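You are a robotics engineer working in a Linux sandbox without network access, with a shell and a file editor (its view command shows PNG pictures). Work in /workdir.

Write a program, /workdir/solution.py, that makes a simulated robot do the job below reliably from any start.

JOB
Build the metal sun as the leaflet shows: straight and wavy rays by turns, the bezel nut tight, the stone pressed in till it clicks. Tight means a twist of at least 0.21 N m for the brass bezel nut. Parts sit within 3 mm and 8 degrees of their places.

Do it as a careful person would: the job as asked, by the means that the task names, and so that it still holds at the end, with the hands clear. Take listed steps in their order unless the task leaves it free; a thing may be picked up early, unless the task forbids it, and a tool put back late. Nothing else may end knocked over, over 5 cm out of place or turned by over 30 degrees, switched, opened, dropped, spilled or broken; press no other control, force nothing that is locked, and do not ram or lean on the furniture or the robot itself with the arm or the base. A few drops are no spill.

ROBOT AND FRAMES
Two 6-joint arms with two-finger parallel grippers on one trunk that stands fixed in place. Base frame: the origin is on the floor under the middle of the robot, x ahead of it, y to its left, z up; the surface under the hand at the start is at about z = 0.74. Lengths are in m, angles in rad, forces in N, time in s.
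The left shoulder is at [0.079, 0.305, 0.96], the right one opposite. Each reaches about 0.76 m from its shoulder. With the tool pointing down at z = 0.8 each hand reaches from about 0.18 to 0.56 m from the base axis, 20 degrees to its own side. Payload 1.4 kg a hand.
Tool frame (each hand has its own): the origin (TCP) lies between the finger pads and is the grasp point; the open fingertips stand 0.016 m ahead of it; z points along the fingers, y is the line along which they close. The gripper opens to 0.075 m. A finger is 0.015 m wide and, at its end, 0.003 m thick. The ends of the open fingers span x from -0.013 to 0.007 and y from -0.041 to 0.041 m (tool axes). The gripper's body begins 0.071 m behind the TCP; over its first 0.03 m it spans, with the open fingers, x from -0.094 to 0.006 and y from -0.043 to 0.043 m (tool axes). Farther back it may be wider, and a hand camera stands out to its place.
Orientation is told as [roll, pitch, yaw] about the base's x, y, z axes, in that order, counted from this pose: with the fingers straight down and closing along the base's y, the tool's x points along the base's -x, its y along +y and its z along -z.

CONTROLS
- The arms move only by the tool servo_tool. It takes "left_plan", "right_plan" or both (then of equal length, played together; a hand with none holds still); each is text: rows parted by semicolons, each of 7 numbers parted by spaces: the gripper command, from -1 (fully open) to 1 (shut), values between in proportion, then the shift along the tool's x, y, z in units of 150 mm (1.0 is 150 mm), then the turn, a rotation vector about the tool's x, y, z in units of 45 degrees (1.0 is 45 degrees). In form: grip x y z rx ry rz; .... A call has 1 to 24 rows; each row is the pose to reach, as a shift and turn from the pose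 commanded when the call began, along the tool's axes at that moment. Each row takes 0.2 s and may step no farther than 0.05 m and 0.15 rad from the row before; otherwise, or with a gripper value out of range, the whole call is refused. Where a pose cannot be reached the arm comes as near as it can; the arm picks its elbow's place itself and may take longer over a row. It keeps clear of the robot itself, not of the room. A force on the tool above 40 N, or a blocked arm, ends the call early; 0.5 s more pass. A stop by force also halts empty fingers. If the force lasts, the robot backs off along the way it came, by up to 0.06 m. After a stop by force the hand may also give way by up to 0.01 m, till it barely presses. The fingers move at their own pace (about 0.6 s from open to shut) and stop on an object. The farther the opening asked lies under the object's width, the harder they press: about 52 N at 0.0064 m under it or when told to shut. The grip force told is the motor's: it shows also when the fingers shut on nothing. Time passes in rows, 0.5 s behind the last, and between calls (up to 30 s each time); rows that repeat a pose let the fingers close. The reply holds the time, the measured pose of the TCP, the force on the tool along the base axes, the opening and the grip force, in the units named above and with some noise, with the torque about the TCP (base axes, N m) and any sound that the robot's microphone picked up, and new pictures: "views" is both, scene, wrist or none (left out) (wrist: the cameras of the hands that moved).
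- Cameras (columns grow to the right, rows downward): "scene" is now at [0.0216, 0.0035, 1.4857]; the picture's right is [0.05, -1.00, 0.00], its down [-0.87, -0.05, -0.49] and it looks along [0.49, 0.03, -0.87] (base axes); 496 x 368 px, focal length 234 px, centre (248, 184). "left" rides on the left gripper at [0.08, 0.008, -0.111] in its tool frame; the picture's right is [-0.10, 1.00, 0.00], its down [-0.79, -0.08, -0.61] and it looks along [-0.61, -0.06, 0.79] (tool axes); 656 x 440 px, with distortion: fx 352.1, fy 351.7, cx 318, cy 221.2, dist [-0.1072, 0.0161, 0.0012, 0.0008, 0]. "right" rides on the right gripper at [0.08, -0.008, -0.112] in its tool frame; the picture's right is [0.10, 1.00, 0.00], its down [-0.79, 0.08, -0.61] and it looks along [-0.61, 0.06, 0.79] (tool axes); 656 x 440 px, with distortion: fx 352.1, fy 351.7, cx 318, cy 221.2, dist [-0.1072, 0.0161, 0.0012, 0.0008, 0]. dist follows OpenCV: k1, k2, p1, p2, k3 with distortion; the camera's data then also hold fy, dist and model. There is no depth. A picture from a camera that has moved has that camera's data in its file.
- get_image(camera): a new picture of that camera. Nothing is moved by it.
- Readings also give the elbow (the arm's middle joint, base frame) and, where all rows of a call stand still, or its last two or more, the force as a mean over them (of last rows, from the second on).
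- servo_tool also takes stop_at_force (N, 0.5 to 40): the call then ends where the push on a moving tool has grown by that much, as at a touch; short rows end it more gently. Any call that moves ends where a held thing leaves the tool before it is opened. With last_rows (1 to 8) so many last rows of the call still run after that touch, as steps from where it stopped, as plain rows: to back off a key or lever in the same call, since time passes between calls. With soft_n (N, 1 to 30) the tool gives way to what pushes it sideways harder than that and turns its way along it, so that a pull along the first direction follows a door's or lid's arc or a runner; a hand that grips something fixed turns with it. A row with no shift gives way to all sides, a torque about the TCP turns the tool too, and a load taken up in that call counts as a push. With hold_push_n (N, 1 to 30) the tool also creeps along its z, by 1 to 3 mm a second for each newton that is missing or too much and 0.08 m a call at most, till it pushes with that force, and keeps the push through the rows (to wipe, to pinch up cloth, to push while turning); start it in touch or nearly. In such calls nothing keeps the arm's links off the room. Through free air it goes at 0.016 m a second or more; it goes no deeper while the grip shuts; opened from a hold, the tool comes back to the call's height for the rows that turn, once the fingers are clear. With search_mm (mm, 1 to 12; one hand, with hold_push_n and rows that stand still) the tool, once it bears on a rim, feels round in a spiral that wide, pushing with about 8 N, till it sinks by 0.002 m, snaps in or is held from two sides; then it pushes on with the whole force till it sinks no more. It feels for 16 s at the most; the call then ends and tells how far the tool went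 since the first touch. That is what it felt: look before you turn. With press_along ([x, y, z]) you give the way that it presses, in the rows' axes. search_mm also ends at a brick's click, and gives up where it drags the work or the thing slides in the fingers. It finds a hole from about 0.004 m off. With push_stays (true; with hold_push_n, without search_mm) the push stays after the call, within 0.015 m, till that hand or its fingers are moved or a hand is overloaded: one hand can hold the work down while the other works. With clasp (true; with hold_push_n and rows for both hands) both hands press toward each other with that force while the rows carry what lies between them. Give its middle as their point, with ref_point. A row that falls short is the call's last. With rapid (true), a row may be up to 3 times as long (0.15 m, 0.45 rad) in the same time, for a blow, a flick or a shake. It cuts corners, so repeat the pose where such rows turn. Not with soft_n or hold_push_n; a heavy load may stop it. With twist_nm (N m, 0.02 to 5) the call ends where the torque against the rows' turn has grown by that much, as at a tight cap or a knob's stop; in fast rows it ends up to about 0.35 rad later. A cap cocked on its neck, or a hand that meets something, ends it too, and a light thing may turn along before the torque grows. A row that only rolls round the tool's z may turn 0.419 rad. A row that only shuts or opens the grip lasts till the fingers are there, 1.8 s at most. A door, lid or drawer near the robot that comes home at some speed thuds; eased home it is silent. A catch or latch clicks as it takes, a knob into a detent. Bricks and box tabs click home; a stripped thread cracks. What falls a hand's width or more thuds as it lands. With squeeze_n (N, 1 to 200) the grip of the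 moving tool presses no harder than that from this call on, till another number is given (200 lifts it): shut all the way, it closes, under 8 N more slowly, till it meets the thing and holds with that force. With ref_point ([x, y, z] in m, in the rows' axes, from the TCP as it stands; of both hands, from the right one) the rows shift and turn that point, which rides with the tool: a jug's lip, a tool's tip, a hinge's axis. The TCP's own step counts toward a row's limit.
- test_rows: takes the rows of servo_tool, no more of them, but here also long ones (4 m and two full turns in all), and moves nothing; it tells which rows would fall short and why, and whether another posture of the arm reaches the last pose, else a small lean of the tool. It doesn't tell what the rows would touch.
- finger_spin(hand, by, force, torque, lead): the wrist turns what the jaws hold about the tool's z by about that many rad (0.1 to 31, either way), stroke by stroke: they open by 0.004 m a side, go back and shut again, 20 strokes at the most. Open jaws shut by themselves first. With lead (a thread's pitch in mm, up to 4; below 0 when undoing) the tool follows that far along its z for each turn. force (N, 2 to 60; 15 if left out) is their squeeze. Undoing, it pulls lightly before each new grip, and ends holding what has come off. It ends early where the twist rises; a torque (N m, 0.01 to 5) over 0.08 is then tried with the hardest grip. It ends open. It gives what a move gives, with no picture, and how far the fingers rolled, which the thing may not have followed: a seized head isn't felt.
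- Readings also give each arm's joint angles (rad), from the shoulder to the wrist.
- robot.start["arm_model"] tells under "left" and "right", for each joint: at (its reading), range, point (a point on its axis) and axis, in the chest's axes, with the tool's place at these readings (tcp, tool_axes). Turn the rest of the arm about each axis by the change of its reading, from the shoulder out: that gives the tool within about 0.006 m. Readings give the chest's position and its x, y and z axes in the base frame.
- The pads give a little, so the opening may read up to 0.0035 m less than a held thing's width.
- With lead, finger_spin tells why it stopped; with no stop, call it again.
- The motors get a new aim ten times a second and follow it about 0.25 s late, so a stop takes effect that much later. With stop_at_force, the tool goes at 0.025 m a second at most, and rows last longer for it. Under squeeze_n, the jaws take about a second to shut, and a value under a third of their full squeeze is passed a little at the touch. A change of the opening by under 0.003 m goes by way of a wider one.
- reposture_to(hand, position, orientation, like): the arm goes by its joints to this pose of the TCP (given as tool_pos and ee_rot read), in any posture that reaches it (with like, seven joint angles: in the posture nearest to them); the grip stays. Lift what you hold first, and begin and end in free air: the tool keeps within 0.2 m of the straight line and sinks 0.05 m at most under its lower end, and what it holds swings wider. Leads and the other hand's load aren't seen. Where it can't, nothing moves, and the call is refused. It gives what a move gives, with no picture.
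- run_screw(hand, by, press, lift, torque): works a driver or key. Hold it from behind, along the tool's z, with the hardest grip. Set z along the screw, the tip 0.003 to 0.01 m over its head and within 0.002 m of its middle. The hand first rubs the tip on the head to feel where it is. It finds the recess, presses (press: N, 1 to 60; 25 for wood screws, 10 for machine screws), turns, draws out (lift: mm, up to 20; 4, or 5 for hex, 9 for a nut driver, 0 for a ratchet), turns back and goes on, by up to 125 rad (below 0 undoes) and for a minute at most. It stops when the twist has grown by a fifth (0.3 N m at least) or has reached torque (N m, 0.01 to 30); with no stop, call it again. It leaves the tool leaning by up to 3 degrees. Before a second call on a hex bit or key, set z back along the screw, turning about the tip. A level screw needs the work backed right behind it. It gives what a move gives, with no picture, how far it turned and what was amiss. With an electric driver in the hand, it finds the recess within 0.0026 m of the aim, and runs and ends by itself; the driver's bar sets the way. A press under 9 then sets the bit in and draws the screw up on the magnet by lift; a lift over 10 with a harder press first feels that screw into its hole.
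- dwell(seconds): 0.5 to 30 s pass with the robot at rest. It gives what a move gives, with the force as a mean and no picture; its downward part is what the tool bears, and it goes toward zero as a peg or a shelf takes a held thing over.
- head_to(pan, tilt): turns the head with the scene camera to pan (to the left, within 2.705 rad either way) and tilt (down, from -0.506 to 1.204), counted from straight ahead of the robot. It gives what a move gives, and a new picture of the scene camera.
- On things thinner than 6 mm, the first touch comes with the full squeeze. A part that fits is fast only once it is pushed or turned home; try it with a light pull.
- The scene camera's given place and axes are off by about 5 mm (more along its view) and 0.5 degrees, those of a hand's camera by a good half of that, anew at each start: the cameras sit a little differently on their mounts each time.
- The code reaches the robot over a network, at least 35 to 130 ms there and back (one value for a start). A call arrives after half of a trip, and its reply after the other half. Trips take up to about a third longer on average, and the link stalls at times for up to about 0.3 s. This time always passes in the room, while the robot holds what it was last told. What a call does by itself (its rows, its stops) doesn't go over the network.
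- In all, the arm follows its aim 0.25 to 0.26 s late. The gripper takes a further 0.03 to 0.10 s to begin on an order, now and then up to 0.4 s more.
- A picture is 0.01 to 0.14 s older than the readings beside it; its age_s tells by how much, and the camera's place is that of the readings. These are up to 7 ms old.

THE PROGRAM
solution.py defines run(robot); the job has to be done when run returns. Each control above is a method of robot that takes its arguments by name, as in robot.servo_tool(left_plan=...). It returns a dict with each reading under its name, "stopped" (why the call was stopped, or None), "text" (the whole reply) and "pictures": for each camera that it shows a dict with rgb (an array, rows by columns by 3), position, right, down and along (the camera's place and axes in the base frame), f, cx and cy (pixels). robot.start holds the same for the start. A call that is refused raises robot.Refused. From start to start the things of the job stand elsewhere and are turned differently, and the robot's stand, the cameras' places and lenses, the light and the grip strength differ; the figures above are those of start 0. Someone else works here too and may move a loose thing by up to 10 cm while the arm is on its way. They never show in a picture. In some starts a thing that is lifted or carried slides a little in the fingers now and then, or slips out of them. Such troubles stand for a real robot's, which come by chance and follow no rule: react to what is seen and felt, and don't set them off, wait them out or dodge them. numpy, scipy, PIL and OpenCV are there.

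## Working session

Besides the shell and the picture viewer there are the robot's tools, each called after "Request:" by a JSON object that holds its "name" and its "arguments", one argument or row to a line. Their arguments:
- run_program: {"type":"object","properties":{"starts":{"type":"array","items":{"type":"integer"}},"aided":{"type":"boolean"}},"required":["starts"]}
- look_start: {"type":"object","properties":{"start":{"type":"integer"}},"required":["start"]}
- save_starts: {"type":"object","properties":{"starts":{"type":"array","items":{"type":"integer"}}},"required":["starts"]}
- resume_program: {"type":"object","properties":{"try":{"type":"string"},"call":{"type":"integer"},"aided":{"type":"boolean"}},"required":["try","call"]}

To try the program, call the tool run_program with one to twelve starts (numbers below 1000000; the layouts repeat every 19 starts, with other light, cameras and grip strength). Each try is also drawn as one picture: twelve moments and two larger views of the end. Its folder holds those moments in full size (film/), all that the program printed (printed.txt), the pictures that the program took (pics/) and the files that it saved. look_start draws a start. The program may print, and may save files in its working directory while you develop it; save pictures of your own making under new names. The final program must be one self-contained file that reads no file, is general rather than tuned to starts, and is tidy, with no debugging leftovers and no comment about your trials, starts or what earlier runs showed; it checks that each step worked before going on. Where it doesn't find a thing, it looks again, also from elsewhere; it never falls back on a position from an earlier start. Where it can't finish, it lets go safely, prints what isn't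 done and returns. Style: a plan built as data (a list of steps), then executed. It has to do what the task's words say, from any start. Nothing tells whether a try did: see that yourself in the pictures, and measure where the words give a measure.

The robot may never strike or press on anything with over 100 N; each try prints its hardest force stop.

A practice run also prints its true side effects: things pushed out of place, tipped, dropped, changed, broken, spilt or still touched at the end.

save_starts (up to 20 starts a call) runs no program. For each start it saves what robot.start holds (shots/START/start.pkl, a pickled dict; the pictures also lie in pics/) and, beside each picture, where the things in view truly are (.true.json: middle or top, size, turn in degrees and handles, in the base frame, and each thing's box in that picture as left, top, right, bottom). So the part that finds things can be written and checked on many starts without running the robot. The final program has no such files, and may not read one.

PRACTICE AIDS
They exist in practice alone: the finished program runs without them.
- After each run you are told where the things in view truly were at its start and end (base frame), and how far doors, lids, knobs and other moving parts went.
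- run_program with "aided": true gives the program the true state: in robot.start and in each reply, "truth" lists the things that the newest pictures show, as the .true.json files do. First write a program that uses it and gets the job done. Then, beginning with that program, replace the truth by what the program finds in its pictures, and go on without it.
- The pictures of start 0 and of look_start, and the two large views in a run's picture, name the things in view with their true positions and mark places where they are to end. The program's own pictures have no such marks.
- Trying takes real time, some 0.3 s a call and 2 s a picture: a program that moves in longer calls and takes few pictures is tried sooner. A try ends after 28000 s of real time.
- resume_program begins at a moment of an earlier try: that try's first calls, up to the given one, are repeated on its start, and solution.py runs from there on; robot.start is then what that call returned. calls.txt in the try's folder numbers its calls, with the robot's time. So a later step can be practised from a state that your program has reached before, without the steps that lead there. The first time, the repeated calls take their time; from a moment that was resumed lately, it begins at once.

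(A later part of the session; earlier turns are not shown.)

```bash
cd /workdir && ls && wc -l src/*.py && cat build.sh && cat dbg.py && cat x3.py
```

```text
build.sh
dbg.py
devlib.py
e1.py
e2.py
e3.py
e4.py
e5.py
f1.py
f2.py
f3.py
f4.py
f5.py
f6.py
f7.py
f8.py
f9.py
fit0.py
hubfits.pkl
kin.py
lib.py
mont.py
obs006.pkl
pics
pv.py
runs
shapefit.py
shots
solution.py
src
start0
straight_obs.pkl
t1.py
t2.py
t3.py
t4.py
t4b.py
t5.py
truth.py
truth_all.txt
v
vis0.py
wavy_obs.pkl
x1.py
x2.py
x3.py
  165 src/a_geom.py
  127 src/b_shapes.py
  169 src/c_vision.py
   81 src/d_calib.py
  147 src/e_hand.py
   56 src/f_see.py
   81 src/g_table.py
  196 src/h_route.py
  306 src/i_work.py
   28 src/z_plan.py
 1356 total
cd /workdir; cat src/[a-z]_*.py dbg.py $1 > solution.py


# ---- development wrapper
import pickle as _pk
np.set_printoptions(suppress=True, linewidth=200, precision=3)
_F = open('dbg.txt', 'w')
def mmdeg(v): return np.r_[v[:3]*1e3, v[3:]/DEG].round(1)
def note(*a): print(*a, file=_F, flush=True)
Hand.note = staticmethod(note)
class Spy:
    def __init__(s, robot):
        s.r = robot; s.start = robot.start; s.Refused = robot.Refused; s.log = [('start', {}, robot.start)]; s.truth = {}
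        if 'arm_model' not in s.start: s.start['arm_model'] = _pk.load(open('/workdir/shots/0/start.pkl', 'rb'))['arm_model']
    def __getattr__(s, name):
        def f(**k):
            r = getattr(s.r, name)(**k); s.log.append((name, k, r))
            known = ('stopped', 'text', 'clock', 'pictures', 'chest', 'head', 'left_', 'right_', 'truth', 'taken')
            extra = {a: b for a, b in r.items() if not a.startswith(known) and 'joints allow' not in a}
            if r.get('stopped') or extra or name not in ('servo_tool', 'get_image'): note('#', len(s.log)-1, name, r.get('stopped'), extra)
            if name == 'get_image': note('# pic', len(s.log)-1)
            return r
        return f
    def save(s): _pk.dump(s.log, open('log.pkl', 'wb'))
KIND={'sun hub':'hub','straight brass ray':'straight','wavy copper ray':'wavy','copper face plate':'plate','brass bezel nut':'nut','turquoise centre stone':'stone'}

def truths(robot,kind):
    for n,k,r in robot.log[::-1]:
        t=[(t['centre'],t['yaw'],t['tilt']) for t in r.get('truth',[]) if KIND.get(t['name'])==kind]
        if t: return t
    return []
def run(robot):
    robot=Spy(robot); shop=Workshop(robot)
    try: build(shop)
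    finally: robot.save()
```

```bash
cd /workdir && cat src/a_geom.py src/b_shapes.py
```

```text
"""Builds the metal sun: ten rays into the hub, face plate, bezel nut and centre stone.

The head camera finds the parts roughly; the hand cameras measure them by fitting edge models.
These fits also calibrate the arms as the work goes on. The hub is first set where one arm
reaches all round it, and parts that this arm can't take are handed on over the table.
"""
import copy
import itertools
from dataclasses import dataclass

import cv2
import numpy as np
from scipy import ndimage
from scipy.spatial import cKDTree
from scipy.spatial.transform import Rotation

MM = 1e-3
DEG = np.pi / 180
TABLE_Z = 0.74
SIDES = {"left": 1, "right": -1}
DOWN = np.diag([-1.0, 1.0, -1.0])


class Failure(Exception):
    """A step could not be done."""


# ---------------------------------------------------------------- poses (4 x 4 matrices)

def pose(xyz=(0, 0, 0), turn=(0, 0, 0)):
    """A pose from a position and a rotation vector or matrix."""
    m = np.eye(4)
    m[:3, :3] = turn if np.ndim(turn) == 2 else cv2.Rodrigues(np.array(turn, float))[0]
    m[:3, 3] = xyz
    return m


def shift(x=0.0, y=0.0, z=0.0):
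    return pose((x, y, z))


def spin(angle):
    return pose(turn=(0, 0, angle))


def on_table(xy, yaw=0.0, height=0.0):
    return pose((xy[0], xy[1], TABLE_Z + height), (0, 0, yaw))


def many_on_table(x, y, yaw):
    """Poses on the table for arrays that broadcast together."""
    x, y, yaw = np.broadcast_arrays(x, y, yaw)
    m = np.tile(shift(z=TABLE_Z), x.shape + (1, 1))
    m[..., 0, :] = np.stack([np.cos(yaw), -np.sin(yaw), 0 * x, x], -1)
    m[..., 1, :] = np.stack([np.sin(yaw), np.cos(yaw), 0 * x, y], -1)
    return m


def pointing(yaw=0.0, lean=0.0):
    """Tool axes with the fingers down, the camera looking along yaw, the tips leaning that way."""
    return spin(yaw) @ pose(turn=(0, -lean, 0)) @ pose(turn=DOWN)


def inv(m):
    return pose(-m[:3, :3].T @ m[:3, 3], m[:3, :3].T)


def carry(m, points):
    """Points moved by a pose, or by each of many poses."""
    if m.ndim == 2:
        return np.asarray(points) @ m[:3, :3].T + m[:3, 3]
    return np.asarray(points) @ np.swapaxes(m[..., :3, :3], -1, -2) + m[..., None, :3, 3]


def as_vector(m):
    return np.r_[m[:3, 3], Rotation.from_matrix(m[:3, :3]).as_rotvec()]


def as_pose(v):
    return pose(v[:3], v[3:])


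def yaw_of(m):
    return np.arctan2(m[1, 0], m[0, 0])


def wrap(angle, period=2 * np.pi):
    return (angle + period / 2) % period - period / 2


def heading(angle):
    return np.array([np.cos(angle), np.sin(angle)])


def bearing(step):
    return np.arctan2(step[..., 1], step[..., 0])


def levelled(m):
    """The pose with its tilt taken out."""
    return pose(m[:3, 3], (0, 0, yaw_of(m)))


def norm(v):
    return np.linalg.norm(v, axis=-1)


# ---------------------------------------------------------------- arm kinematics

class Arm:
    """Forward and closed-form inverse kinematics from the robot's own arm model."""
    JOINTS = [0, 1, 3, 4, 5, 6]
    SQUARE = np.array([0, 0, np.pi / 2, 0, np.pi / 2, 0])

    def __init__(self, model, chest):
        self.at = np.array(model["at"])[self.JOINTS]
        self.limits = np.array(model["range"])[self.JOINTS]
        self.points = np.array(model["point"])[self.JOINTS] + chest
        self.axes = np.array(model["axis"])[self.JOINTS]
        self.axes /= norm(self.axes)[:, None]
        tool_axes = Rotation.from_matrix(np.transpose(model["tool_axes"])).as_matrix()
        self.tool = pose(np.add(model["tcp"], chest), tool_axes)
        self.tool, self.points, self.axes = self.chain(self.SQUARE)
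        self.at = self.SQUARE
        self.base = self.points[0, :2]
        self.wrist = carry(inv(self.tool), [*self.points[4, :2], self.points[5, 2]])

    def chain(self, q):
        """The tool's pose, and a point and the axis of each joint."""
        m, points, axes = np.eye(4), [], []
        for point, axis, angle in zip(self.points, self.axes, q - self.at):
            points.append(carry(m, point))
            axes.append(m[:3, :3] @ axis)
            turn = cv2.Rodrigues(axis * angle)[0]
            m = m @ pose(point - turn @ point, turn)
        return m @ self.tool, np.array(points), np.array(axes)

    def forward(self, q):
        return self.chain(q)[0]

    def inverse(self, tools, offset=0):
        """Joint angles for one or many tool poses, and the least room left to a limit (rad)."""
        tools = np.asarray(tools)
        shoulder, elbow, bend_point, swing_point = self.points[1:5, ::2]
        upper, fore = norm(elbow - shoulder), norm(bend_point - elbow)
        rise = np.arctan2(*(bend_point - elbow)[::-1])
        w = tools[..., :3, :3] @ self.wrist + tools[..., :3, 3]
        flat = w[..., :2] - self.base
        azimuth = np.arctan2(flat[..., 1], flat[..., 0])
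        c, s = np.cos(azimuth)[..., None], np.sin(azimuth)[..., None]
        out = c * tools[..., 0, :3] + s * tools[..., 1, :3]
        side = c * tools[..., 1, :3] - s * tools[..., 0, :3]
        swing = np.arcsin(np.clip(side[..., 2], -1, 1))
        pitch = np.arctan2(-tools[..., 2, 2], out[..., 2])
        roll = np.arctan2(side[..., 0], side[..., 1])
        link = swing_point[0] - bend_point[0]
        r = norm(flat) + self.base[0] - shoulder[0] - link * np.cos(pitch)
        z = w[..., 2] - shoulder[1] + link * np.sin(pitch)
        stretch = (r * r + z * z - upper ** 2 - fore ** 2) / (2 * upper * fore)
        bend = np.arccos(np.clip(stretch, -1, 1))
        lift = np.pi / 2 - np.arctan2(z, r) - np.arctan2(fore * np.sin(bend), upper + fore * np.cos(bend))
        q = np.stack([azimuth * self.axes[0, 2], lift, bend + rise, pitch - lift - bend - rise + np.pi / 2,
                      np.pi / 2 + swing * self.axes[4, 2], roll * self.axes[5, 0]], -1) - offset
        room = np.minimum(q - self.limits[:, 0], self.limits[:, 1] - q).min(-1)
        return q, np.minimum(room, 2.5 * (0.995 - stretch))


# ---------------------------------------------------------------- models of the parts (faces in mm)

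class Shape:
    """A mesh, with sample points along its edges."""

    def __init__(self, faces, gap=1.2 * MM):
        corners = np.concatenate([np.array(f, float) for f in faces])
        _, first, index = np.unique(corners.round(4) + 0.0, axis=0, return_index=True, return_inverse=True)
        self.corners = v = corners[first] * MM
        triangles, normals = [], {}
        for ids in np.split(index.ravel(), np.cumsum([len(f) for f in faces])[:-1]):
            ids = list(dict.fromkeys(ids))
            normal = np.cross(v[ids], np.roll(v[ids], -1, 0)).sum(0)
            if len(ids) < 3 or norm(normal) < 1e-10:
                continue
            triangles += [(ids[0], a, b) for a, b in zip(ids[1:], ids[2:])]
            for a, b in zip(ids, ids[1:] + ids[:1]):
                normals.setdefault((min(a, b), max(a, b)), []).append(normal / norm(normal))
        samples = []
        for (a, b), pair in normals.items():
            if len(pair) == 2 and pair[0] @ pair[1] < 0.9999:
                along = v[b] - v[a]
                count = max(1, round(norm(along) / gap))
                samples += [(v[a] + along * (i + 0.5) / count, along / norm(along), *pair) for i in range(count)]
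        self.points, self.tangents, self.left, self.right = np.array(samples).transpose(1, 0, 2)
        self.crease = (self.left * self.right).sum(1) < 0.85
        self.triangles = v[np.array(triangles)]

    @staticmethod
    def joined(members):
        """One shape out of (shape, pose) pairs."""
        whole = copy.copy(members[0][0])
        for name in "corners", "points", "triangles":
            setattr(whole, name, np.concatenate([carry(m, getattr(shape, name)) for shape, m in members]))
        for name in "tangents", "left", "right":
            setattr(whole, name, np.concatenate([getattr(shape, name) @ m[:3, :3].T for shape, m in members]))
        whole.crease = np.concatenate([shape.crease for shape, _ in members])
        return whole

    def hides(self, eye, points):
        """Which of the points lie behind the mesh as seen from the eye."""
        a, b, c = (self.triangles - eye).transpose(1, 0, 2)
        volume = (a * np.cross(b, c)).sum(1)
        front = volume < -1e-14
        a, b, c, volume = a[front], b[front], c[front], volume[front, None]
        u, v, w = ((points - eye) @ (np.cross(p, q) / volume).T for p, q in ((b, c), (c, a), (a, b)))
        return ((u > 0) & (v > 0) & (w > 0) & (u + v + w > 1.002)).any(1)

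    def edges_seen(self, eye):
        """Indices of the samples on outlines and creases that show from the eye."""
        left, right = (((eye - self.points) * n).sum(1) > 0 for n in (self.left, self.right))
        k = np.flatnonzero((left != right) | (self.crease & left))
        return k[~self.hides(eye, self.points[k])]


def loft(rings):
    sides = [[a[i - 1], a[i], b[i], b[i - 1]] for a, b in zip(rings, rings[1:]) for i in range(len(a))]
    return sides + [list(rings[0])[::-1], list(rings[-1])]


def turned(profile, count=40):
    t = np.arange(count) * 2 * np.pi / count
    return loft([np.c_[r * np.cos(t), r * np.sin(t), np.full(count, z)] for r, z in profile])


def hub_faces(radius=46, top=7.7, floor=2, inner=30.9, wide=6.95, narrow=5.0, chamfer=0.8, stud=3.9, tip=28.7):
    def point(k, y, z, x=None):
        return carry(spin(k * np.pi / 5), [x or np.sqrt(radius ** 2 - y ** 2), y, z])

    faces, middle = [], []
    for k in range(10):
        rings = [[point(k, -narrow - e, z), point(k, -wide - e, z, inner - e),
                  point(k, wide + e, z, inner - e), point(k, narrow + e, z)]
                 for e, z in ((0, floor), (0, top - chamfer), (chamfer, top))]
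        faces += [[a[i], a[i + 1], b[i + 1], b[i]] for a, b in zip(rings, rings[1:]) for i in range(3)]
        faces.append([point(k, 0, floor)] + rings[0][::-1])
        faces.append([point(k + 0.5, 0, top), point(k + 1, -narrow - chamfer, top),
                      point(k + 1, -wide - chamfer, top, inner - chamfer), *rings[2][2:]])
        middle += rings[2][1:3]
        for s, j in ((1, k), (-1, k + 1)):
            y = s * narrow
            faces.append([point(k + 0.5, 0, 0), point(k + 0.5, 0, top), point(j, y + s * chamfer, top),
                          point(j, y, top - chamfer), point(j, y, floor), point(j, y, 0)][::s])
            faces.append([point(j, y, 0), point(j, y, floor), point(j, 0, floor), point(j, 0, 0)][::s])
            faces.append([(0, 0, 0), point(j, 0, 0), point(j, y, 0), point(k + 0.5, 0, 0)][::-s])
    return faces + [middle] + turned([(stud, top), (stud, tip - 1), (stud - 1, tip)], 16)


def ray_faces(spine):
    """A ray along x; the origin lies under its shoulder, and its dovetail tab behind that."""
    length, rings = spine[-1][0], []
    for x, y in spine:
        half = np.interp(x, [22, length], [9, 1.28])
        ridge = np.interp(x, [3, 8, 22, length], [7.5, 10.5, 10.5, 8.3])
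        rings.append([(x, y + half, 0), (x, y + half, 7.5), (x, y, ridge), (x, y - half, 7.5), (x, y - half, 0)])
    tab = [[(x, y, 2.4), (x, y, 7.6), (x, -y, 7.6), (x, -y, 2.4)] for x, y in ((-15.25, 6.6), (0, 4.7))]
    return loft(tab)[:-1] + loft(rings)


def finger_faces():
    """The finger on the +y side with the jaws shut, in the tool frame."""
    sections = (16, 6, -5.4, 0, 3.1), (-9.7, 5.5, -30.8, 1.4, 8.1), (-58, 3, -65.7, 2.3, 31.2)
    return loft([[(front, y0, z), (back, y0, z), (back, y1, z), (front, y1, z)]
                 for z, front, back, y0, y1 in sections])


def jaws(opening):
    finger = [np.array(f) + [0, opening / 2 / MM, 0] for f in finger_faces()]
    return Shape(finger + [(f * [1, -1, 1])[::-1] for f in finger])


WAVE = [(0, 0), (3, 0), (8, 0), (12, 0.68), (16, 2.27), (19, 3.29), (22, 3.53), (25, 2.51), (29, -0.3),
        (33, -2.96), (36, -4.28), (39, -4.78), (42, -4.32), (46, -2.36), (51, 1.18), (55, 3.56), (58, 4.55),
        (61.6, 4.45)]
SHAPES = {
    "hub": Shape(hub_faces()),
    "straight": Shape(ray_faces([(0, 0), (3, 0), (8, 0), (22, 0), (71.7, 0)])),
    "wavy": Shape(ray_faces(WAVE)),
    "plate": Shape(turned([(45, 0), (45, 1.5), (21.1, 4), (21.1, 13), (4.2, 13), (4.2, 0)], 48)[:-1]),
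    "nut": Shape(turned([(15.8, 0), (15.8, 10.5), (14.8, 10.5), (14.8, 16.2), (13.05, 16.2), (13.05, 12.3)])),
    "stone": Shape(turned([(13, 0), (13, 9.5), (10.4, 11.8), (6, 14.4), (0.5, 15)])),
}
RAYS = ("straight", "wavy")
NAMES = {"hub": "hub", "straight": "straight ray", "wavy": "wavy ray", "plate": "face plate", "nut": "bezel nut",
         "stone": "stone"}
```

```bash
cd /workdir && cat src/c_vision.py src/d_calib.py
```

```text
# ---------------------------------------------------------------- pictures

@dataclass
class Fit:
    pose: np.ndarray      # of the thing, in the camera's frame
    weight: np.ndarray    # information matrix, for steps in the thing's frame
    score: float          # how many edge pixels agree
    share: float          # the share of the unhidden model edges that was found


class Picture:
    """One camera picture. `camera` is the best guess of the camera's pose in the base frame."""
    CHANNELS = np.array([[0.33, 0.4, 0.27], [0.55, 0.15, -0.7], [0.7, -0.9, 0.2]], np.float32)

    def __init__(self, data):
        self.rgb = np.ascontiguousarray(data["rgb"])
        self.focal = np.array([data["f"], data.get("fy", data["f"])])
        self.centre = np.array([data["cx"], data["cy"]])
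        self.dist = data.get("dist", (0,) * 5)
        axes = np.transpose([data["right"], data["down"], data["along"]])
        self.camera = pose(data["position"], Rotation.from_matrix(axes).as_matrix())
        self.hidden = np.zeros(self.rgb.shape[:2], np.uint8)
        self.edges = self.find_edges()

    def project(self, points):
        depth = np.maximum(points[..., 2], 1e-3)
        x, y = (np.clip(points[..., i] / depth, -2, 2) for i in (0, 1))
        k1, k2, p1, p2, k3 = self.dist
        r2 = x * x + y * y
        gain = 1 + r2 * (k1 + r2 * (k2 + r2 * k3))
        return np.stack([x * gain + 2 * p1 * x * y + p2 * (r2 + 2 * x * x),
                         y * gain + p1 * (r2 + 2 * y * y) + 2 * p2 * x * y], -1) * self.focal + self.centre

    def find_edges(self):
        """Sub-pixel colour edges: places, normals and weights."""
        image = cv2.GaussianBlur(self.rgb.astype(np.float32), (0, 0), 0.7) @ self.CHANNELS.T
        gx, gy = cv2.Scharr(image, -1, 1, 0) / 32, cv2.Scharr(image, -1, 0, 1) / 32
        xx, yy, xy = (gx * gx).sum(2), (gy * gy).sum(2), (gx * gy).sum(2)
        angle = 0.5 * np.arctan2(2 * xy, xx - yy)
        size = np.sqrt(0.5 * (xx + yy + np.hypot(xx - yy, 2 * xy)))
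        v, u = np.indices(size.shape, np.float32)
        nu, nv = np.cos(angle), np.sin(angle)
        before, after = (cv2.remap(size, u + s * nu, v + s * nv, cv2.INTER_LINEAR) for s in (-1, 1))
        k = (size > before) & (size >= after) & (size > max(2.0, 2.5 * np.median(size)))
        k[:2] = k[-2:] = k[:, :2] = k[:, -2:] = False
        offset = 0.5 * (before[k] - after[k]) / (before[k] + after[k] - 2 * size[k])
        normals = np.c_[nu[k], nv[k]]
        return np.c_[u[k], v[k]] + offset[:, None] * normals, normals, np.minimum(size[k] / 10, 1)

    def shows(self, pixels):
        u, v = np.round(pixels).astype(int).T
        rows, cols = self.hidden.shape
        inside = (u > 1) & (v > 1) & (u < cols - 2) & (v < rows - 2)
        return inside & (self.hidden[v.clip(0, rows - 1), u.clip(0, cols - 1)] == 0)

    def hide(self, shape, where, margin=3):
        """Leave out what a shape (posed in the camera's frame) covers."""
        mask = fill(self.hidden.shape, self.project(carry(where, shape.triangles)))
        self.hidden |= cv2.dilate(mask, cv2.getStructuringElement(cv2.MORPH_ELLIPSE, (2 * margin + 1,) * 2))

    def pair_edges(self, shape, where, samples, reach):
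        """Pair each edge pixel with a model sample that is near and runs the same way."""
        places, normals, weights = self.edges
        points = carry(where, shape.points[samples])
        pixels = self.project(points)
        along = self.project(points + 1e-4 * shape.tangents[samples] @ where[:3, :3].T) - pixels
        along /= norm(along)[:, None] + 1e-12
        across = along[:, ::-1] * [-1, 1]
        near = np.flatnonzero(((places > pixels.min(0) - reach) & (places < pixels.max(0) + reach)).all(1))
        near = near[self.shows(places[near])]
        distance, j = cKDTree(pixels).query(places[near], k=6, distance_upper_bound=reach + 2)
        j = np.minimum(j, len(samples) - 1)
        step = places[near, None] - pixels[j]
        slide = np.abs((step * along[j]).sum(2))
        unfit = np.isinf(distance) | (slide > 2.2) | (np.abs((across[j] * normals[near, None]).sum(2)) < 0.9)
        cost = np.abs((step * across[j]).sum(2)) + 0.1 * slide + 100 * unfit
        good = cost.min(1, initial=100) < reach
        j, near = j[good, cost[good].argmin(1)], near[good]
        return samples[j], places[near], across[j], weights[near]

    def fit(self, shape, guess, spread, reaches=(8, 6, 4, 3, 2, 1.5, 1.2), behind=()):
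        """Fit a shape's edges. `behind` lists (shape, pose) of things that may hide some of them."""
        where, prior = guess, np.diag(1 / np.square(spread))
        for i, reach in enumerate(reaches):
            if i % 3 == 0:
                samples = shape.edges_seen(inv(where)[:3, 3])
                for other, there in behind:
                    points = carry(inv(there) @ where, shape.points[samples])
                    samples = samples[~other.hides(inv(there)[:3, 3], points)]
                if len(samples) < 10:
                    return Fit(guess, np.zeros((6, 6)), 0.0, 0.0)
            j, places, across, weights = self.pair_edges(shape, where, samples, reach)
            for _ in range(2):
                points = carry(where, shape.points[j])
                pixels = self.project(points)
                miss = ((places - pixels) * across).sum(1)
                slope = ((self.project(points + 1e-5 * where[:3, :3].T[:, None]) - pixels) * across).sum(2).T / 1e-5
                slope = np.c_[slope, np.cross(shape.points[j], slope)]
                trust = weights / (1 + (3 * miss / reach) ** 2) * (0.6 / reach) ** 2
                weight = slope.T @ (slope * trust[:, None])
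                pull = slope.T @ (trust * miss) + prior @ as_vector(inv(where) @ guess)
                where = where @ as_pose(np.linalg.solve(weight + prior, pull))
        pixels = self.project(carry(where, shape.points[samples]))
        pixels, close = pixels[self.shows(pixels)], places[np.abs(miss) < 0.9]
        found = (cKDTree(close).query(pixels)[0] < 2).sum() if len(close) else 0
        return Fit(where, weight, (weights * np.exp(-2 * miss ** 2)).sum(), found / max(len(pixels), 30))

    def from_above(self, frame, x, y):
        """The picture laid on the plane z = 0 of a frame, rows along y; black where it's hidden."""
        grid = np.stack([*np.meshgrid(x, y), np.zeros((len(y), len(x)))], -1)
        pixels = self.project(carry(inv(self.camera) @ frame, grid)).astype(np.float32)
        return cv2.remap(self.rgb * (self.hidden == 0)[..., None], pixels, None, cv2.INTER_LINEAR).astype(np.float32)

    def search(self, kind, xy, radius, height=0.0):
        """Likely poses (base frame) of a part lying near xy, by its colour and its silhouette."""
        corners, cell = SHAPES[kind].corners, MM if radius < 0.05 else 1.5 * MM
        middle = np.array([(corners[:, 0].min() + corners[:, 0].max()) / 2, 0, 0])
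        half, play = int(norm(corners - middle)[:].max() / cell) + 14, int(radius / cell)
        steps = np.arange(-half - play, half + play + 1) * cell
        plane = on_table(xy, height=height + 4 * MM)
        likeness = colour_match(self.from_above(plane, steps, steps), kind)
        eye, found = (inv(plane) @ self.camera)[:3, 3], []
        for yaw in np.arange(0, 360, 5) * DEG if kind in RAYS else [0.0]:
            place = spin(yaw) @ pose(-middle)
            points = carry(shift(z=-4 * MM) @ place, SHAPES[kind].triangles)
            shadow = eye[:2] + (points[..., :2] - eye[:2]) * eye[2] / (eye[2] - points[..., 2:])
            body = fill((2 * half + 1,) * 2, shadow / cell + half).astype(np.float32)
            ring = cv2.dilate(body, np.ones((9, 9))) - body
            scores = cv2.matchTemplate(likeness, body / body.sum() - ring / ring.sum(), cv2.TM_CCORR)
            for _ in range(2):
                _, score, _, peak = cv2.minMaxLoc(scores)
                found.append((score, on_table(xy + (np.array(peak) - play) * cell, height=height) @ place))
                cv2.circle(scores, peak, int(0.02 / cell), -2, -1)
        distinct = []
        for score, place in sorted(found, key=lambda f: -f[0]):
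            steps = [as_vector(inv(place) @ other) for other in distinct]
            if score > 0.5 and all(norm(s[:2]) > 0.012 or abs(s[5]) > 0.3 for s in steps):
                distinct.append(place)
        return distinct[:5]


def fill(size, triangles):
    mask = np.zeros(size, np.uint8)
    for triangle in np.round(triangles * 16).astype(np.int32):
        cv2.fillConvexPoly(mask, triangle, 1, shift=4)
    return mask


def balanced(image):
    """The image with the grey table made neutral, and the table's brightness."""
    grey = (image.min(2) > 45) & (np.ptp(image, axis=2) < 0.2 * image.max(2))
    table = np.median(image[grey], axis=0) if grey.sum() > 100 else np.full(3, 150.0)
    return image * (table.mean() / table).astype(np.float32), table.mean()


def colour_match(image, kind):
    """From 1 where the colour suits the part to -1 on the table; 0 where it can't be told."""
    image, level = balanced(image)
    warmth = (image[..., 0] - image[..., 2]) / (image.sum(2) + 20)
    if kind == "stone":
        match = np.clip((-warmth - 0.12) / 0.06, -1, 1)
    else:
        match = np.clip((warmth - 0.07) / 0.05, -1, 1)
        glint = image.mean(2) > min(1.25 * level, 245)
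        match[glint] = np.maximum(match[glint], 0.3)
    match[image.max(2) < 25] = 0
    return match


# ---------------------------------------------------------------- calibration

@dataclass(eq=False)
class Part:
    kind: str
    pose: np.ndarray = None     # in the base frame; None while it isn't known
    place: np.ndarray = None    # in the hub's frame, once it's built in

    @property
    def shape(self):
        return SHAPES[self.kind]

    @property
    def xy(self):
        """The middle of the part."""
        return carry(self.pose, [0.025 * (self.kind in RAYS), 0, 0])[:2]


class Calibration:
    """A Kalman filter over both arms' errors and the places of the parts seen lying on the table."""
    ARM_SPREAD = np.ravel([
        [0.008, 0.008, 0.008, 0.04, 0.03, 0.05],       # joint offsets
        [0, 0.01, 0.05, 0.15, 0.05, 0],                # sag, by the hand's lever on each joint
        [0.012, 0.012, 0.012, 0.003, 0.003, 0.003],    # errors that vary with each joint's angle
        [0.012, 0.012, 0.012, 0.003, 0.003, 0.003],
        [0.005, 0.005, 0.002, 0.008, 0.008, 0],        # the arm's foot
        [0.002, 0.002, 0.002, 0.005, 0.005, 0.005]])   # the gripper on its flange
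    NOISE = np.diag(np.square([0.7 * MM] * 3 + [0.004] * 3))

    def __init__(self):
        size = len(self.ARM_SPREAD)
        self.slots = {side: slice(i * size, (i + 1) * size) for i, side in enumerate(SIDES)}
        self.state = np.zeros(2 * size)
        self.cover = np.diag(np.tile(self.ARM_SPREAD ** 2, 2))

    def tool(self, hand, q, state=None):
        """Where the tool truly is at these joint readings."""
        offset, sag, sine, cosine, foot, flange = (self.state if state is None else state)[
            self.slots[hand.side]].reshape(6, 6)
        tool, points, axes = hand.arm.chain(q)
        lever = np.cross(axes, carry(tool, [-0.035, 0, -0.09]) - points)[:, 2]
        q = q + offset + sag * lever + sine * np.sin(2 * q) + cosine * np.cos(2 * q)
        return pose(points[0]) @ as_pose(foot) @ pose(-points[0]) @ hand.arm.forward(q) @ as_pose(flange)

    def forget(self, part):
        self.slots.pop(part, None)

    def learn(self, hand, part, fit):
        """Take in one sighting of a part that lies flat on the table."""
        seen = hand.tool @ hand.mount @ fit.pose
        if part not in self.slots:
            self.slots[part] = slice(len(self.state), len(self.state) + 3)
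            self.state = np.r_[self.state, seen[:2, 3], yaw_of(seen)]
            self.cover = np.pad(self.cover, (0, 3)) + np.diag(np.pad([0.01, 0.01, 1.0], (len(self.cover), 0)))
        slot, period = self.slots[part], {"hub": np.pi / 5, "straight": 2 * np.pi, "wavy": 2 * np.pi}.get(part.kind)

        def miss(state):
            camera = self.tool(hand, hand.q, state) @ hand.mount
            step = inv(camera @ fit.pose) @ on_table(state[slot][:2], state[slot][2])
            yaw = yaw_of(step)
            return as_vector(step @ spin((wrap(yaw, period) if period else 0) - yaw))

        noise = np.linalg.inv(0.2 * fit.weight + np.eye(6)) + self.NOISE
        if not period:
            noise += np.diag([0, 0, 1e-6, 1e-3, 1e-3, 1])
        state, slope = self.state, np.zeros((6, len(self.state)))
        for _ in range(2):
            now = miss(state)
            for i in np.r_[self.slots[hand.side], slot]:
                slope[:, i] = (miss(state + 1e-5 * (np.arange(len(state)) == i)) - now) / 1e-5
            surprise = slope @ (state - self.state) - now
            doubt = np.linalg.inv(slope @ self.cover @ slope.T + noise)
            gain = self.cover @ slope.T @ doubt
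            state = self.state + gain @ surprise
        if surprise @ doubt @ surprise > 40:
            self.forget(part)
        else:
            self.state, self.cover = state, self.cover - gain @ slope @ self.cover
        return surprise @ doubt @ surprise
```

```bash
cd /workdir && cat src/e_hand.py src/f_see.py src/g_table.py
```

```text
# ---------------------------------------------------------------- hands

class Hand:
    """One arm with its gripper and camera. Poses given to it are true poses, not readings."""
    MOUNTS = {"left": pose((0.0803, 0.0077, -0.1113), (-0.496, -0.547, 1.602)),
              "right": pose((0.0803, -0.0077, -0.1113), (-0.534, -0.484, 1.4155))}
    FULL_OPENING = 0.075
    FRICTION = np.array([4, 14, 10, 13, 9, 7]) * 1e-3   # by how much each joint trails its aim

    def __init__(self, robot, side, calibration):
        self.robot, self.side, self.calibration = robot, side, calibration
        self.arm = Arm(robot.start["arm_model"][side], robot.start["chest position"])
        self.mount, self.mount_fits = self.MOUNTS[side], []
        self.take(robot.start)
        self.aim = self.q                         # the joint angles last commanded
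        self.opening = self.FULL_OPENING          # the opening last commanded
        self.part = self.held = None              # what it holds, and that thing's pose in the tool frame
        self.lag = self.FRICTION                  # the same, as the last descents found it

    def take(self, reply):
        self.reply = reply
        self.q = np.array(reply[self.side + "_joint angles"])[Arm.JOINTS]
        self.width = reply[self.side + "_gripper_width"]
        return reply

    @property
    def tool(self):
        return self.calibration.tool(self, self.q)

    def room(self, tools):
        """Roughly how far (rad) the joints stay from their limits at these poses."""
        return self.arm.inverse(tools, self.calibration.state[self.calibration.slots[self.side]][:6])[1]

    def joints_for(self, tool):
        """The joint readings at which the tool truly has this pose."""
        reading = tool
        for _ in range(4):
            q = self.arm.inverse(reading)[0]
            reading = self.arm.forward(q) @ inv(self.calibration.tool(self, q)) @ tool
        q, room = self.arm.inverse(reading)
        if room < 0:
            raise Failure("a pose is out of the %s arm's reach" % self.side)
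        return q

    def play(self, aims, **options):
        """Send aims (joint angles) as rows; a stop ends them."""
        grip = 1 - 2 * self.opening / self.FULL_OPENING
        for start in range(0, len(aims), 24):
            origin, part = inv(self.arm.forward(self.aim)), aims[start:start + 24]
            rows = [as_vector(origin @ self.arm.forward(aim)) / ([0.15] * 3 + [np.pi / 4] * 3) for aim in part]
            plan = "; ".join(" ".join("%.6f" % v for v in (grip, *row)) for row in rows)
            self.take(self.robot.servo_tool(**{self.side + "_plan": plan}, **options))
            self.aim = part[-1]
            if self.reply["stopped"]:
                self.aim = self.q
                break
        return self.reply

    def follow(self, path, **options):
        """Lead the joints along a path, each pushed on by what its friction holds it back."""
        aims, last = [self.aim], self.q
        for q in path:
            lead = np.where(np.abs(q - last) > 1e-3, np.sign(q - last) * self.FRICTION, aims[-1] - last)
            aim = q + np.clip(lead, -self.FRICTION, self.FRICTION)
            aims.append(aim if self.arm.inverse(self.arm.forward(aim))[1] > -0.02 else q)
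            last = q
        self.run(aims[1:] + aims[-1:], **options)

    def run(self, aims, **options):
        """Play aims, with rows put in where a step would be too long; a stop is a failure."""
        rows = [self.aim]
        for aim in aims:
            step = as_vector(inv(self.arm.forward(rows[-1])) @ self.arm.forward(aim))
            rows += list(np.linspace(rows[-1], aim, int(max(norm(step[:3]) / 0.046, norm(step[3:]) / 0.14)) + 2)[1:])
        if self.play(rows[1:], **options)["stopped"]:
            raise Failure("the %s arm was stopped: %s" % (self.side, self.reply["stopped"]))

    def line(self, first, last, step):
        """Joint angles from first to last: the joints turn the tool, which keeps to a straight line."""
        start, end = (self.arm.forward(q)[:3, 3] for q in (first, last))
        count, path = int(max(norm(end - start) / step, np.abs(last - first).max() / 0.11)) + 1, []
        for t in np.arange(1, count + 1) / count:
            swept = self.arm.forward(first + t * (last - first))
            straight = pose(start + t * (end - start), swept[:3, :3])
            q, room = self.arm.inverse(np.linspace(straight, swept, 6))
            path.append(q[np.argmax(np.r_[room[:-1] > 0, True])])
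        return path

    def move(self, *tools, step=0.036):
        """Go through these poses, to within a few millimetres."""
        path = [self.q]
        for tool in tools:
            path += self.line(path[-1], self.joints_for(tool), step)
        self.follow(path[1:])

    def travel(self, tool, height=0.05):
        """Go to a pose with the fingertips at least this high on the way."""
        ends = [shift(z=max(TABLE_Z + height - carry(m, [0, 0, 0.016])[2], 0)) @ m for m in (self.tool, tool)]
        rise = [ends[0]] if ends[0][2, 3] > self.tool[2, 3] + 0.004 and self.room(ends[0]) > 0.02 else []
        self.move(*rise, ends[1], *[tool] * int(ends[1][2, 3] > tool[2, 3]))

    def park(self):
        sign = SIDES[self.side]
        rest = shift(0.17, 0.56 * sign, 0.98) @ pointing(60 * DEG * sign)
        if norm(self.tool[:3, 3] - rest[:3, 3]) > 0.04:
            self.travel(rest, 0.07)

    def descend(self, tool, drop=0.012, within=1.0 * MM, tries=4):
        """Come down on a pose from above, every joint from a known side, till the readings agree with it."""
        goal, above = self.joints_for(tool), self.joints_for(shift(z=drop) @ tool)
        way = np.where(goal - above < -np.array([1, 0, 0, 0, 1, 1]), -1, 1)
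        run_up = way * np.maximum(way * (goal - above), 0.008)
        for _ in range(tries):
            back = [q - way * self.FRICTION for q in self.line(self.q, goal - run_up, 0.025)]
            self.run(back + back[-1:] + [goal - run_up * t + way * self.lag for t in (1, 0.75, 0.5, 0.3, 0.12, 0, 0)])
            self.lag = np.clip(self.lag + 0.7 * way * (goal - self.q), -0.02, 0.04)
            miss = as_vector(inv(tool) @ self.tool)
            self.note("descend", mmdeg(miss), (self.lag * 1e3).round(0))
            if max(norm(miss[:3] * [1, 1, 0.6]), 0.04 * norm(miss[3:])) < within:
                return True
        return False

    def sink(self, depth, rate=2 * MM, **options):
        """Carry a descent on, straight down."""
        change = self.joints_for(shift(z=-depth) @ self.tool) - self.q
        count = int(abs(depth) / rate) + 1
        return self.play([self.aim + change * min(i / count, 1) for i in range(1, count + 2)], **options)

    def grip(self, opening, **options):
        self.opening = opening
        return self.play([self.aim] * 3, **options)

    def look(self):
        """A picture from this hand's camera, with the fingers left out of it."""
        picture = Picture(self.robot.get_image(camera=self.side)["pictures"][self.side])
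        fingers = jaws(self.width)
        if self.width > 0.07 and len(self.mount_fits) < 7:
            nominal, spread = self.MOUNTS[self.side], [3 * MM] * 3 + [0.004] * 3
            fit = max((picture.fit(fingers, inv(nominal) @ shift(x), spread, (14, 10, 8, 6, 4, 3, 2, 1.5, 1.2))
                       for x in (-3 * MM, 0, 3 * MM)), key=lambda f: f.score)
            self.mount_fits.append(as_vector(inv(fit.pose) @ inv(nominal)))
            self.mount = as_pose(np.median(self.mount_fits, axis=0)) @ nominal
        picture.camera = self.tool @ self.mount
        picture.hide(fingers, inv(self.mount))
        return picture


# ---------------------------------------------------------------- measuring parts

WIDE, FINE = (10, 8, 6, 6, 4, 4, 3, 2, 1.5, 1.2), (3, 2, 1.5, 1.2)


def spread_of(kind, across, up, tilt, turn):
    return [across, across, up, tilt, tilt, turn if kind in RAYS + ("hub",) else 1e-4]


def locate(picture, kind, xy, radius, taken=()):
    """The fit of a part that lies near xy but not at one of the taken places, or None."""
    guesses = picture.search(kind, xy, radius)
    if kind == "hub":
        guesses = [guess @ spin(yaw * DEG) for guess in guesses[:1] for yaw in range(0, 36, 9)]
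    for scale in 1, 0.92, 1.08:
        found = []
        for guess in guesses:
            guess = inv(picture.camera) @ guess
            guess[:3, 3] *= scale
            fit = picture.fit(SHAPES[kind], guess, spread_of(kind, 0.005, 0.01, 0.05, 0.1), WIDE)
            seen = Part(kind, picture.camera @ fit.pose)
            if fit.share > 0.75 and fit.score > 50 and all(norm(seen.xy - other) > 0.014 for other in taken):
                found.append((2 * norm(seen.xy - xy) - fit.share, len(found), fit))
        if found:
            return min(found)[2]
    return None


def measure(hand, picture, part, xy, radius, taken=()):
    """Find a part in a hand's picture, learn from it, and note its pose as that hand sees it from here."""
    fit = locate(picture, part.kind, xy, radius, taken)
    if fit is None:
        return False
    chi = hand.calibration.learn(hand, part, fit)
    picture.camera = hand.tool @ hand.mount
    guess = inv(picture.camera) @ levelled(picture.camera @ fit.pose)
    fit = picture.fit(part.shape, guess, spread_of(part.kind, 0.005, 0.002, 0.006, 0.1), FINE)
    part.pose = levelled(picture.camera @ fit.pose)
    hand.note("measure", hand.side[0], part.kind, mmdeg(as_vector(picture.camera @ fit.pose)), round(fit.share, 2), int(chi))
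    return True


def measure_held(hand, picture):
    """Note how the part sits between the fingers, and leave it out of the picture from here on."""
    kind, shape, before = hand.part.kind, hand.part.shape, hand.held
    pivot = shift(0.018 * (kind in RAYS))
    guesses = [before @ pivot @ spin(a) @ inv(pivot) for a in ((0, -0.1, 0.1) if kind in RAYS else [0])]
    fit = max((picture.fit(shape, inv(hand.mount) @ guess, spread_of(kind, 0.004, 0.002, 0.05 if kind in RAYS else 0.01, 0.15),
                           (12,) + WIDE) for guess in guesses), key=lambda f: f.score)
    hand.held = hand.mount @ fit.pose
    hand.note("held", kind, mmdeg(as_vector(inv(before) @ hand.held)), round(fit.share, 2), int(fit.score))
    if fit.share < 0.65:
        raise Failure("the %s isn't seen between the fingers" % NAMES[kind])
    picture.hide(shape, fit.pose)


# ---------------------------------------------------------------- the table as the head camera sees it

@dataclass(eq=False)
class Spot:
    xy: np.ndarray
    kinds: list       # what it may be, the likeliest first
    size: float       # how far it spreads from xy


class TableView:
    """The table's near and right edges, what stands on it, and the coloured spots that may be parts."""
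    CELL = 3 * MM
    X, Y = np.arange(0.12, 0.88, CELL), np.arange(-0.75, 0.75, CELL)
    LOOKS = {"hub": (90, 0.3, 1), "plate": (88, 0.65, 1), "nut": (36, 0.3, 1),
             "straight": (41, 0.3, 3.3), "wavy": (41, 0.65, 2.6)}   # root of the area (mm), redness, slenderness

    def __init__(self, picture, offset):
        image = picture.from_above(on_table(-offset), self.X, self.Y)
        soft = cv2.GaussianBlur(image, (0, 0), 1)
        slope = np.hypot(*np.gradient(soft, axis=(0, 1))).max(2)
        plain = (slope < 3) & (soft.min(2) > 80) & (np.ptp(soft, axis=2) < 0.25 * soft.max(2))
        labels, _ = ndimage.label(ndimage.binary_opening(plain, iterations=2))
        table = labels == 1 + np.bincount(labels.ravel())[1:].argmax()
        rows, cols = table[table.sum(1) > 50], table[:, table.sum(0) > 50]
        self.near = self.X[int(np.percentile(rows.argmax(1), 20))] - 2 * self.CELL
        self.right = self.Y[int(np.percentile(cols.argmax(0), 20))] - 2 * self.CELL
        top = (self.X > self.near + 0.012) & (self.Y[:, None] > self.right + 0.012)

        behind = self.behind_leaflet(table)
        leaflet = behind > 0
        self.leeway = np.where(leaflet, -behind, ndimage.distance_transform_edt(~leaflet) * self.CELL)

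        weight = cv2.GaussianBlur(table.astype(np.float32), (0, 0), 12)[..., None] + 1e-6
        ratio = soft / (cv2.GaussianBlur(soft * table[..., None], (0, 0), 12) / weight + 1)
        stuff = top & ~table & (self.leeway > 0.01) & (np.abs(ratio - 1).max(2) > 0.12)
        labels, count = ndimage.label(ndimage.binary_fill_holes(ndimage.binary_closing(stuff)), np.ones((3, 3)))
        self.spots, clutter = [], leaflet
        for blob in (labels == i + 1 for i in range(count)):
            points = np.c_[self.X[blob.nonzero()[1]], self.Y[blob.nonzero()[0]]]
            if len(points) >= 25:
                kinds, middle = self.guess(points, *ratio[blob].mean(0)), points.mean(0)
                if kinds and middle[0] < 0.8:
                    self.spots.append(Spot(middle, kinds, norm(points - middle).max()))
                else:
                    clutter = clutter | blob
        self.room = ndimage.distance_transform_edt(top & ~clutter) * self.CELL

    def behind_leaflet(self, table):
        """How far each cell lies behind the leaflet's foot: the longest line where the table ends early."""
        front = self.X[::-1][table[:, ::-1].argmax(1)]
        rows = np.flatnonzero(table.any(1) & (front < 0.82) & (front > 0.5))
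        most, behind = 40, np.tile(self.X - 0.85, (len(self.Y), 1))
        for slant in np.arange(-0.5, 0.5, 0.02) if len(rows) else []:
            y, depth = self.Y[rows], front[rows] - slant * self.Y[rows]
            agree = (np.abs(depth - depth[:, None]) < 0.005) & (np.abs(y - y[:, None]) < 0.24)
            line = agree.sum(1).argmax()
            if agree[line].sum() > most:
                most, span = agree[line].sum(), y[agree[line]]
                beside = np.abs(self.Y - (span[0] + span[-1]) / 2) < 0.235
                behind = beside[:, None] * (self.X - depth[line] - slant * self.Y[:, None] - 2 * self.CELL)
        return behind

    def guess(self, points, red, green, blue):
        """The kinds of part that a blob of this shape and colour (against the table's) may be."""
        warmth = (red - blue) / (red + green + blue)
        if warmth < 0.015:
            return ["stone"] if warmth < -0.06 and green > 0.88 * blue and len(points) < 200 else []
        redness = (red - green) / (red - blue)
        short, long = np.linalg.eigvalsh(np.cov(points.T))
        extent, slender = np.sqrt(len(points)) * self.CELL / MM, np.sqrt(long / (short + 1e-9))
        unlike = {kind: (np.log(extent / a) / 0.2) ** 2 + ((redness - b) / 0.15) ** 2 + (np.log(slender / c) / 0.35) ** 2
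                  for kind, (a, b, c) in self.LOOKS.items()}
        return sorted(unlike, key=unlike.get)

    def at(self, chart, xy):
        """The values of a chart (`room`: to edges and clutter; `leeway`: to the leaflet) at places."""
        i, j = (np.clip(np.round((np.asarray(xy)[..., k] - axis[0]) / self.CELL).astype(int), 0, len(axis) - 1)
                for k, axis in enumerate((self.X, self.Y)))
        return chart[j, i]
```

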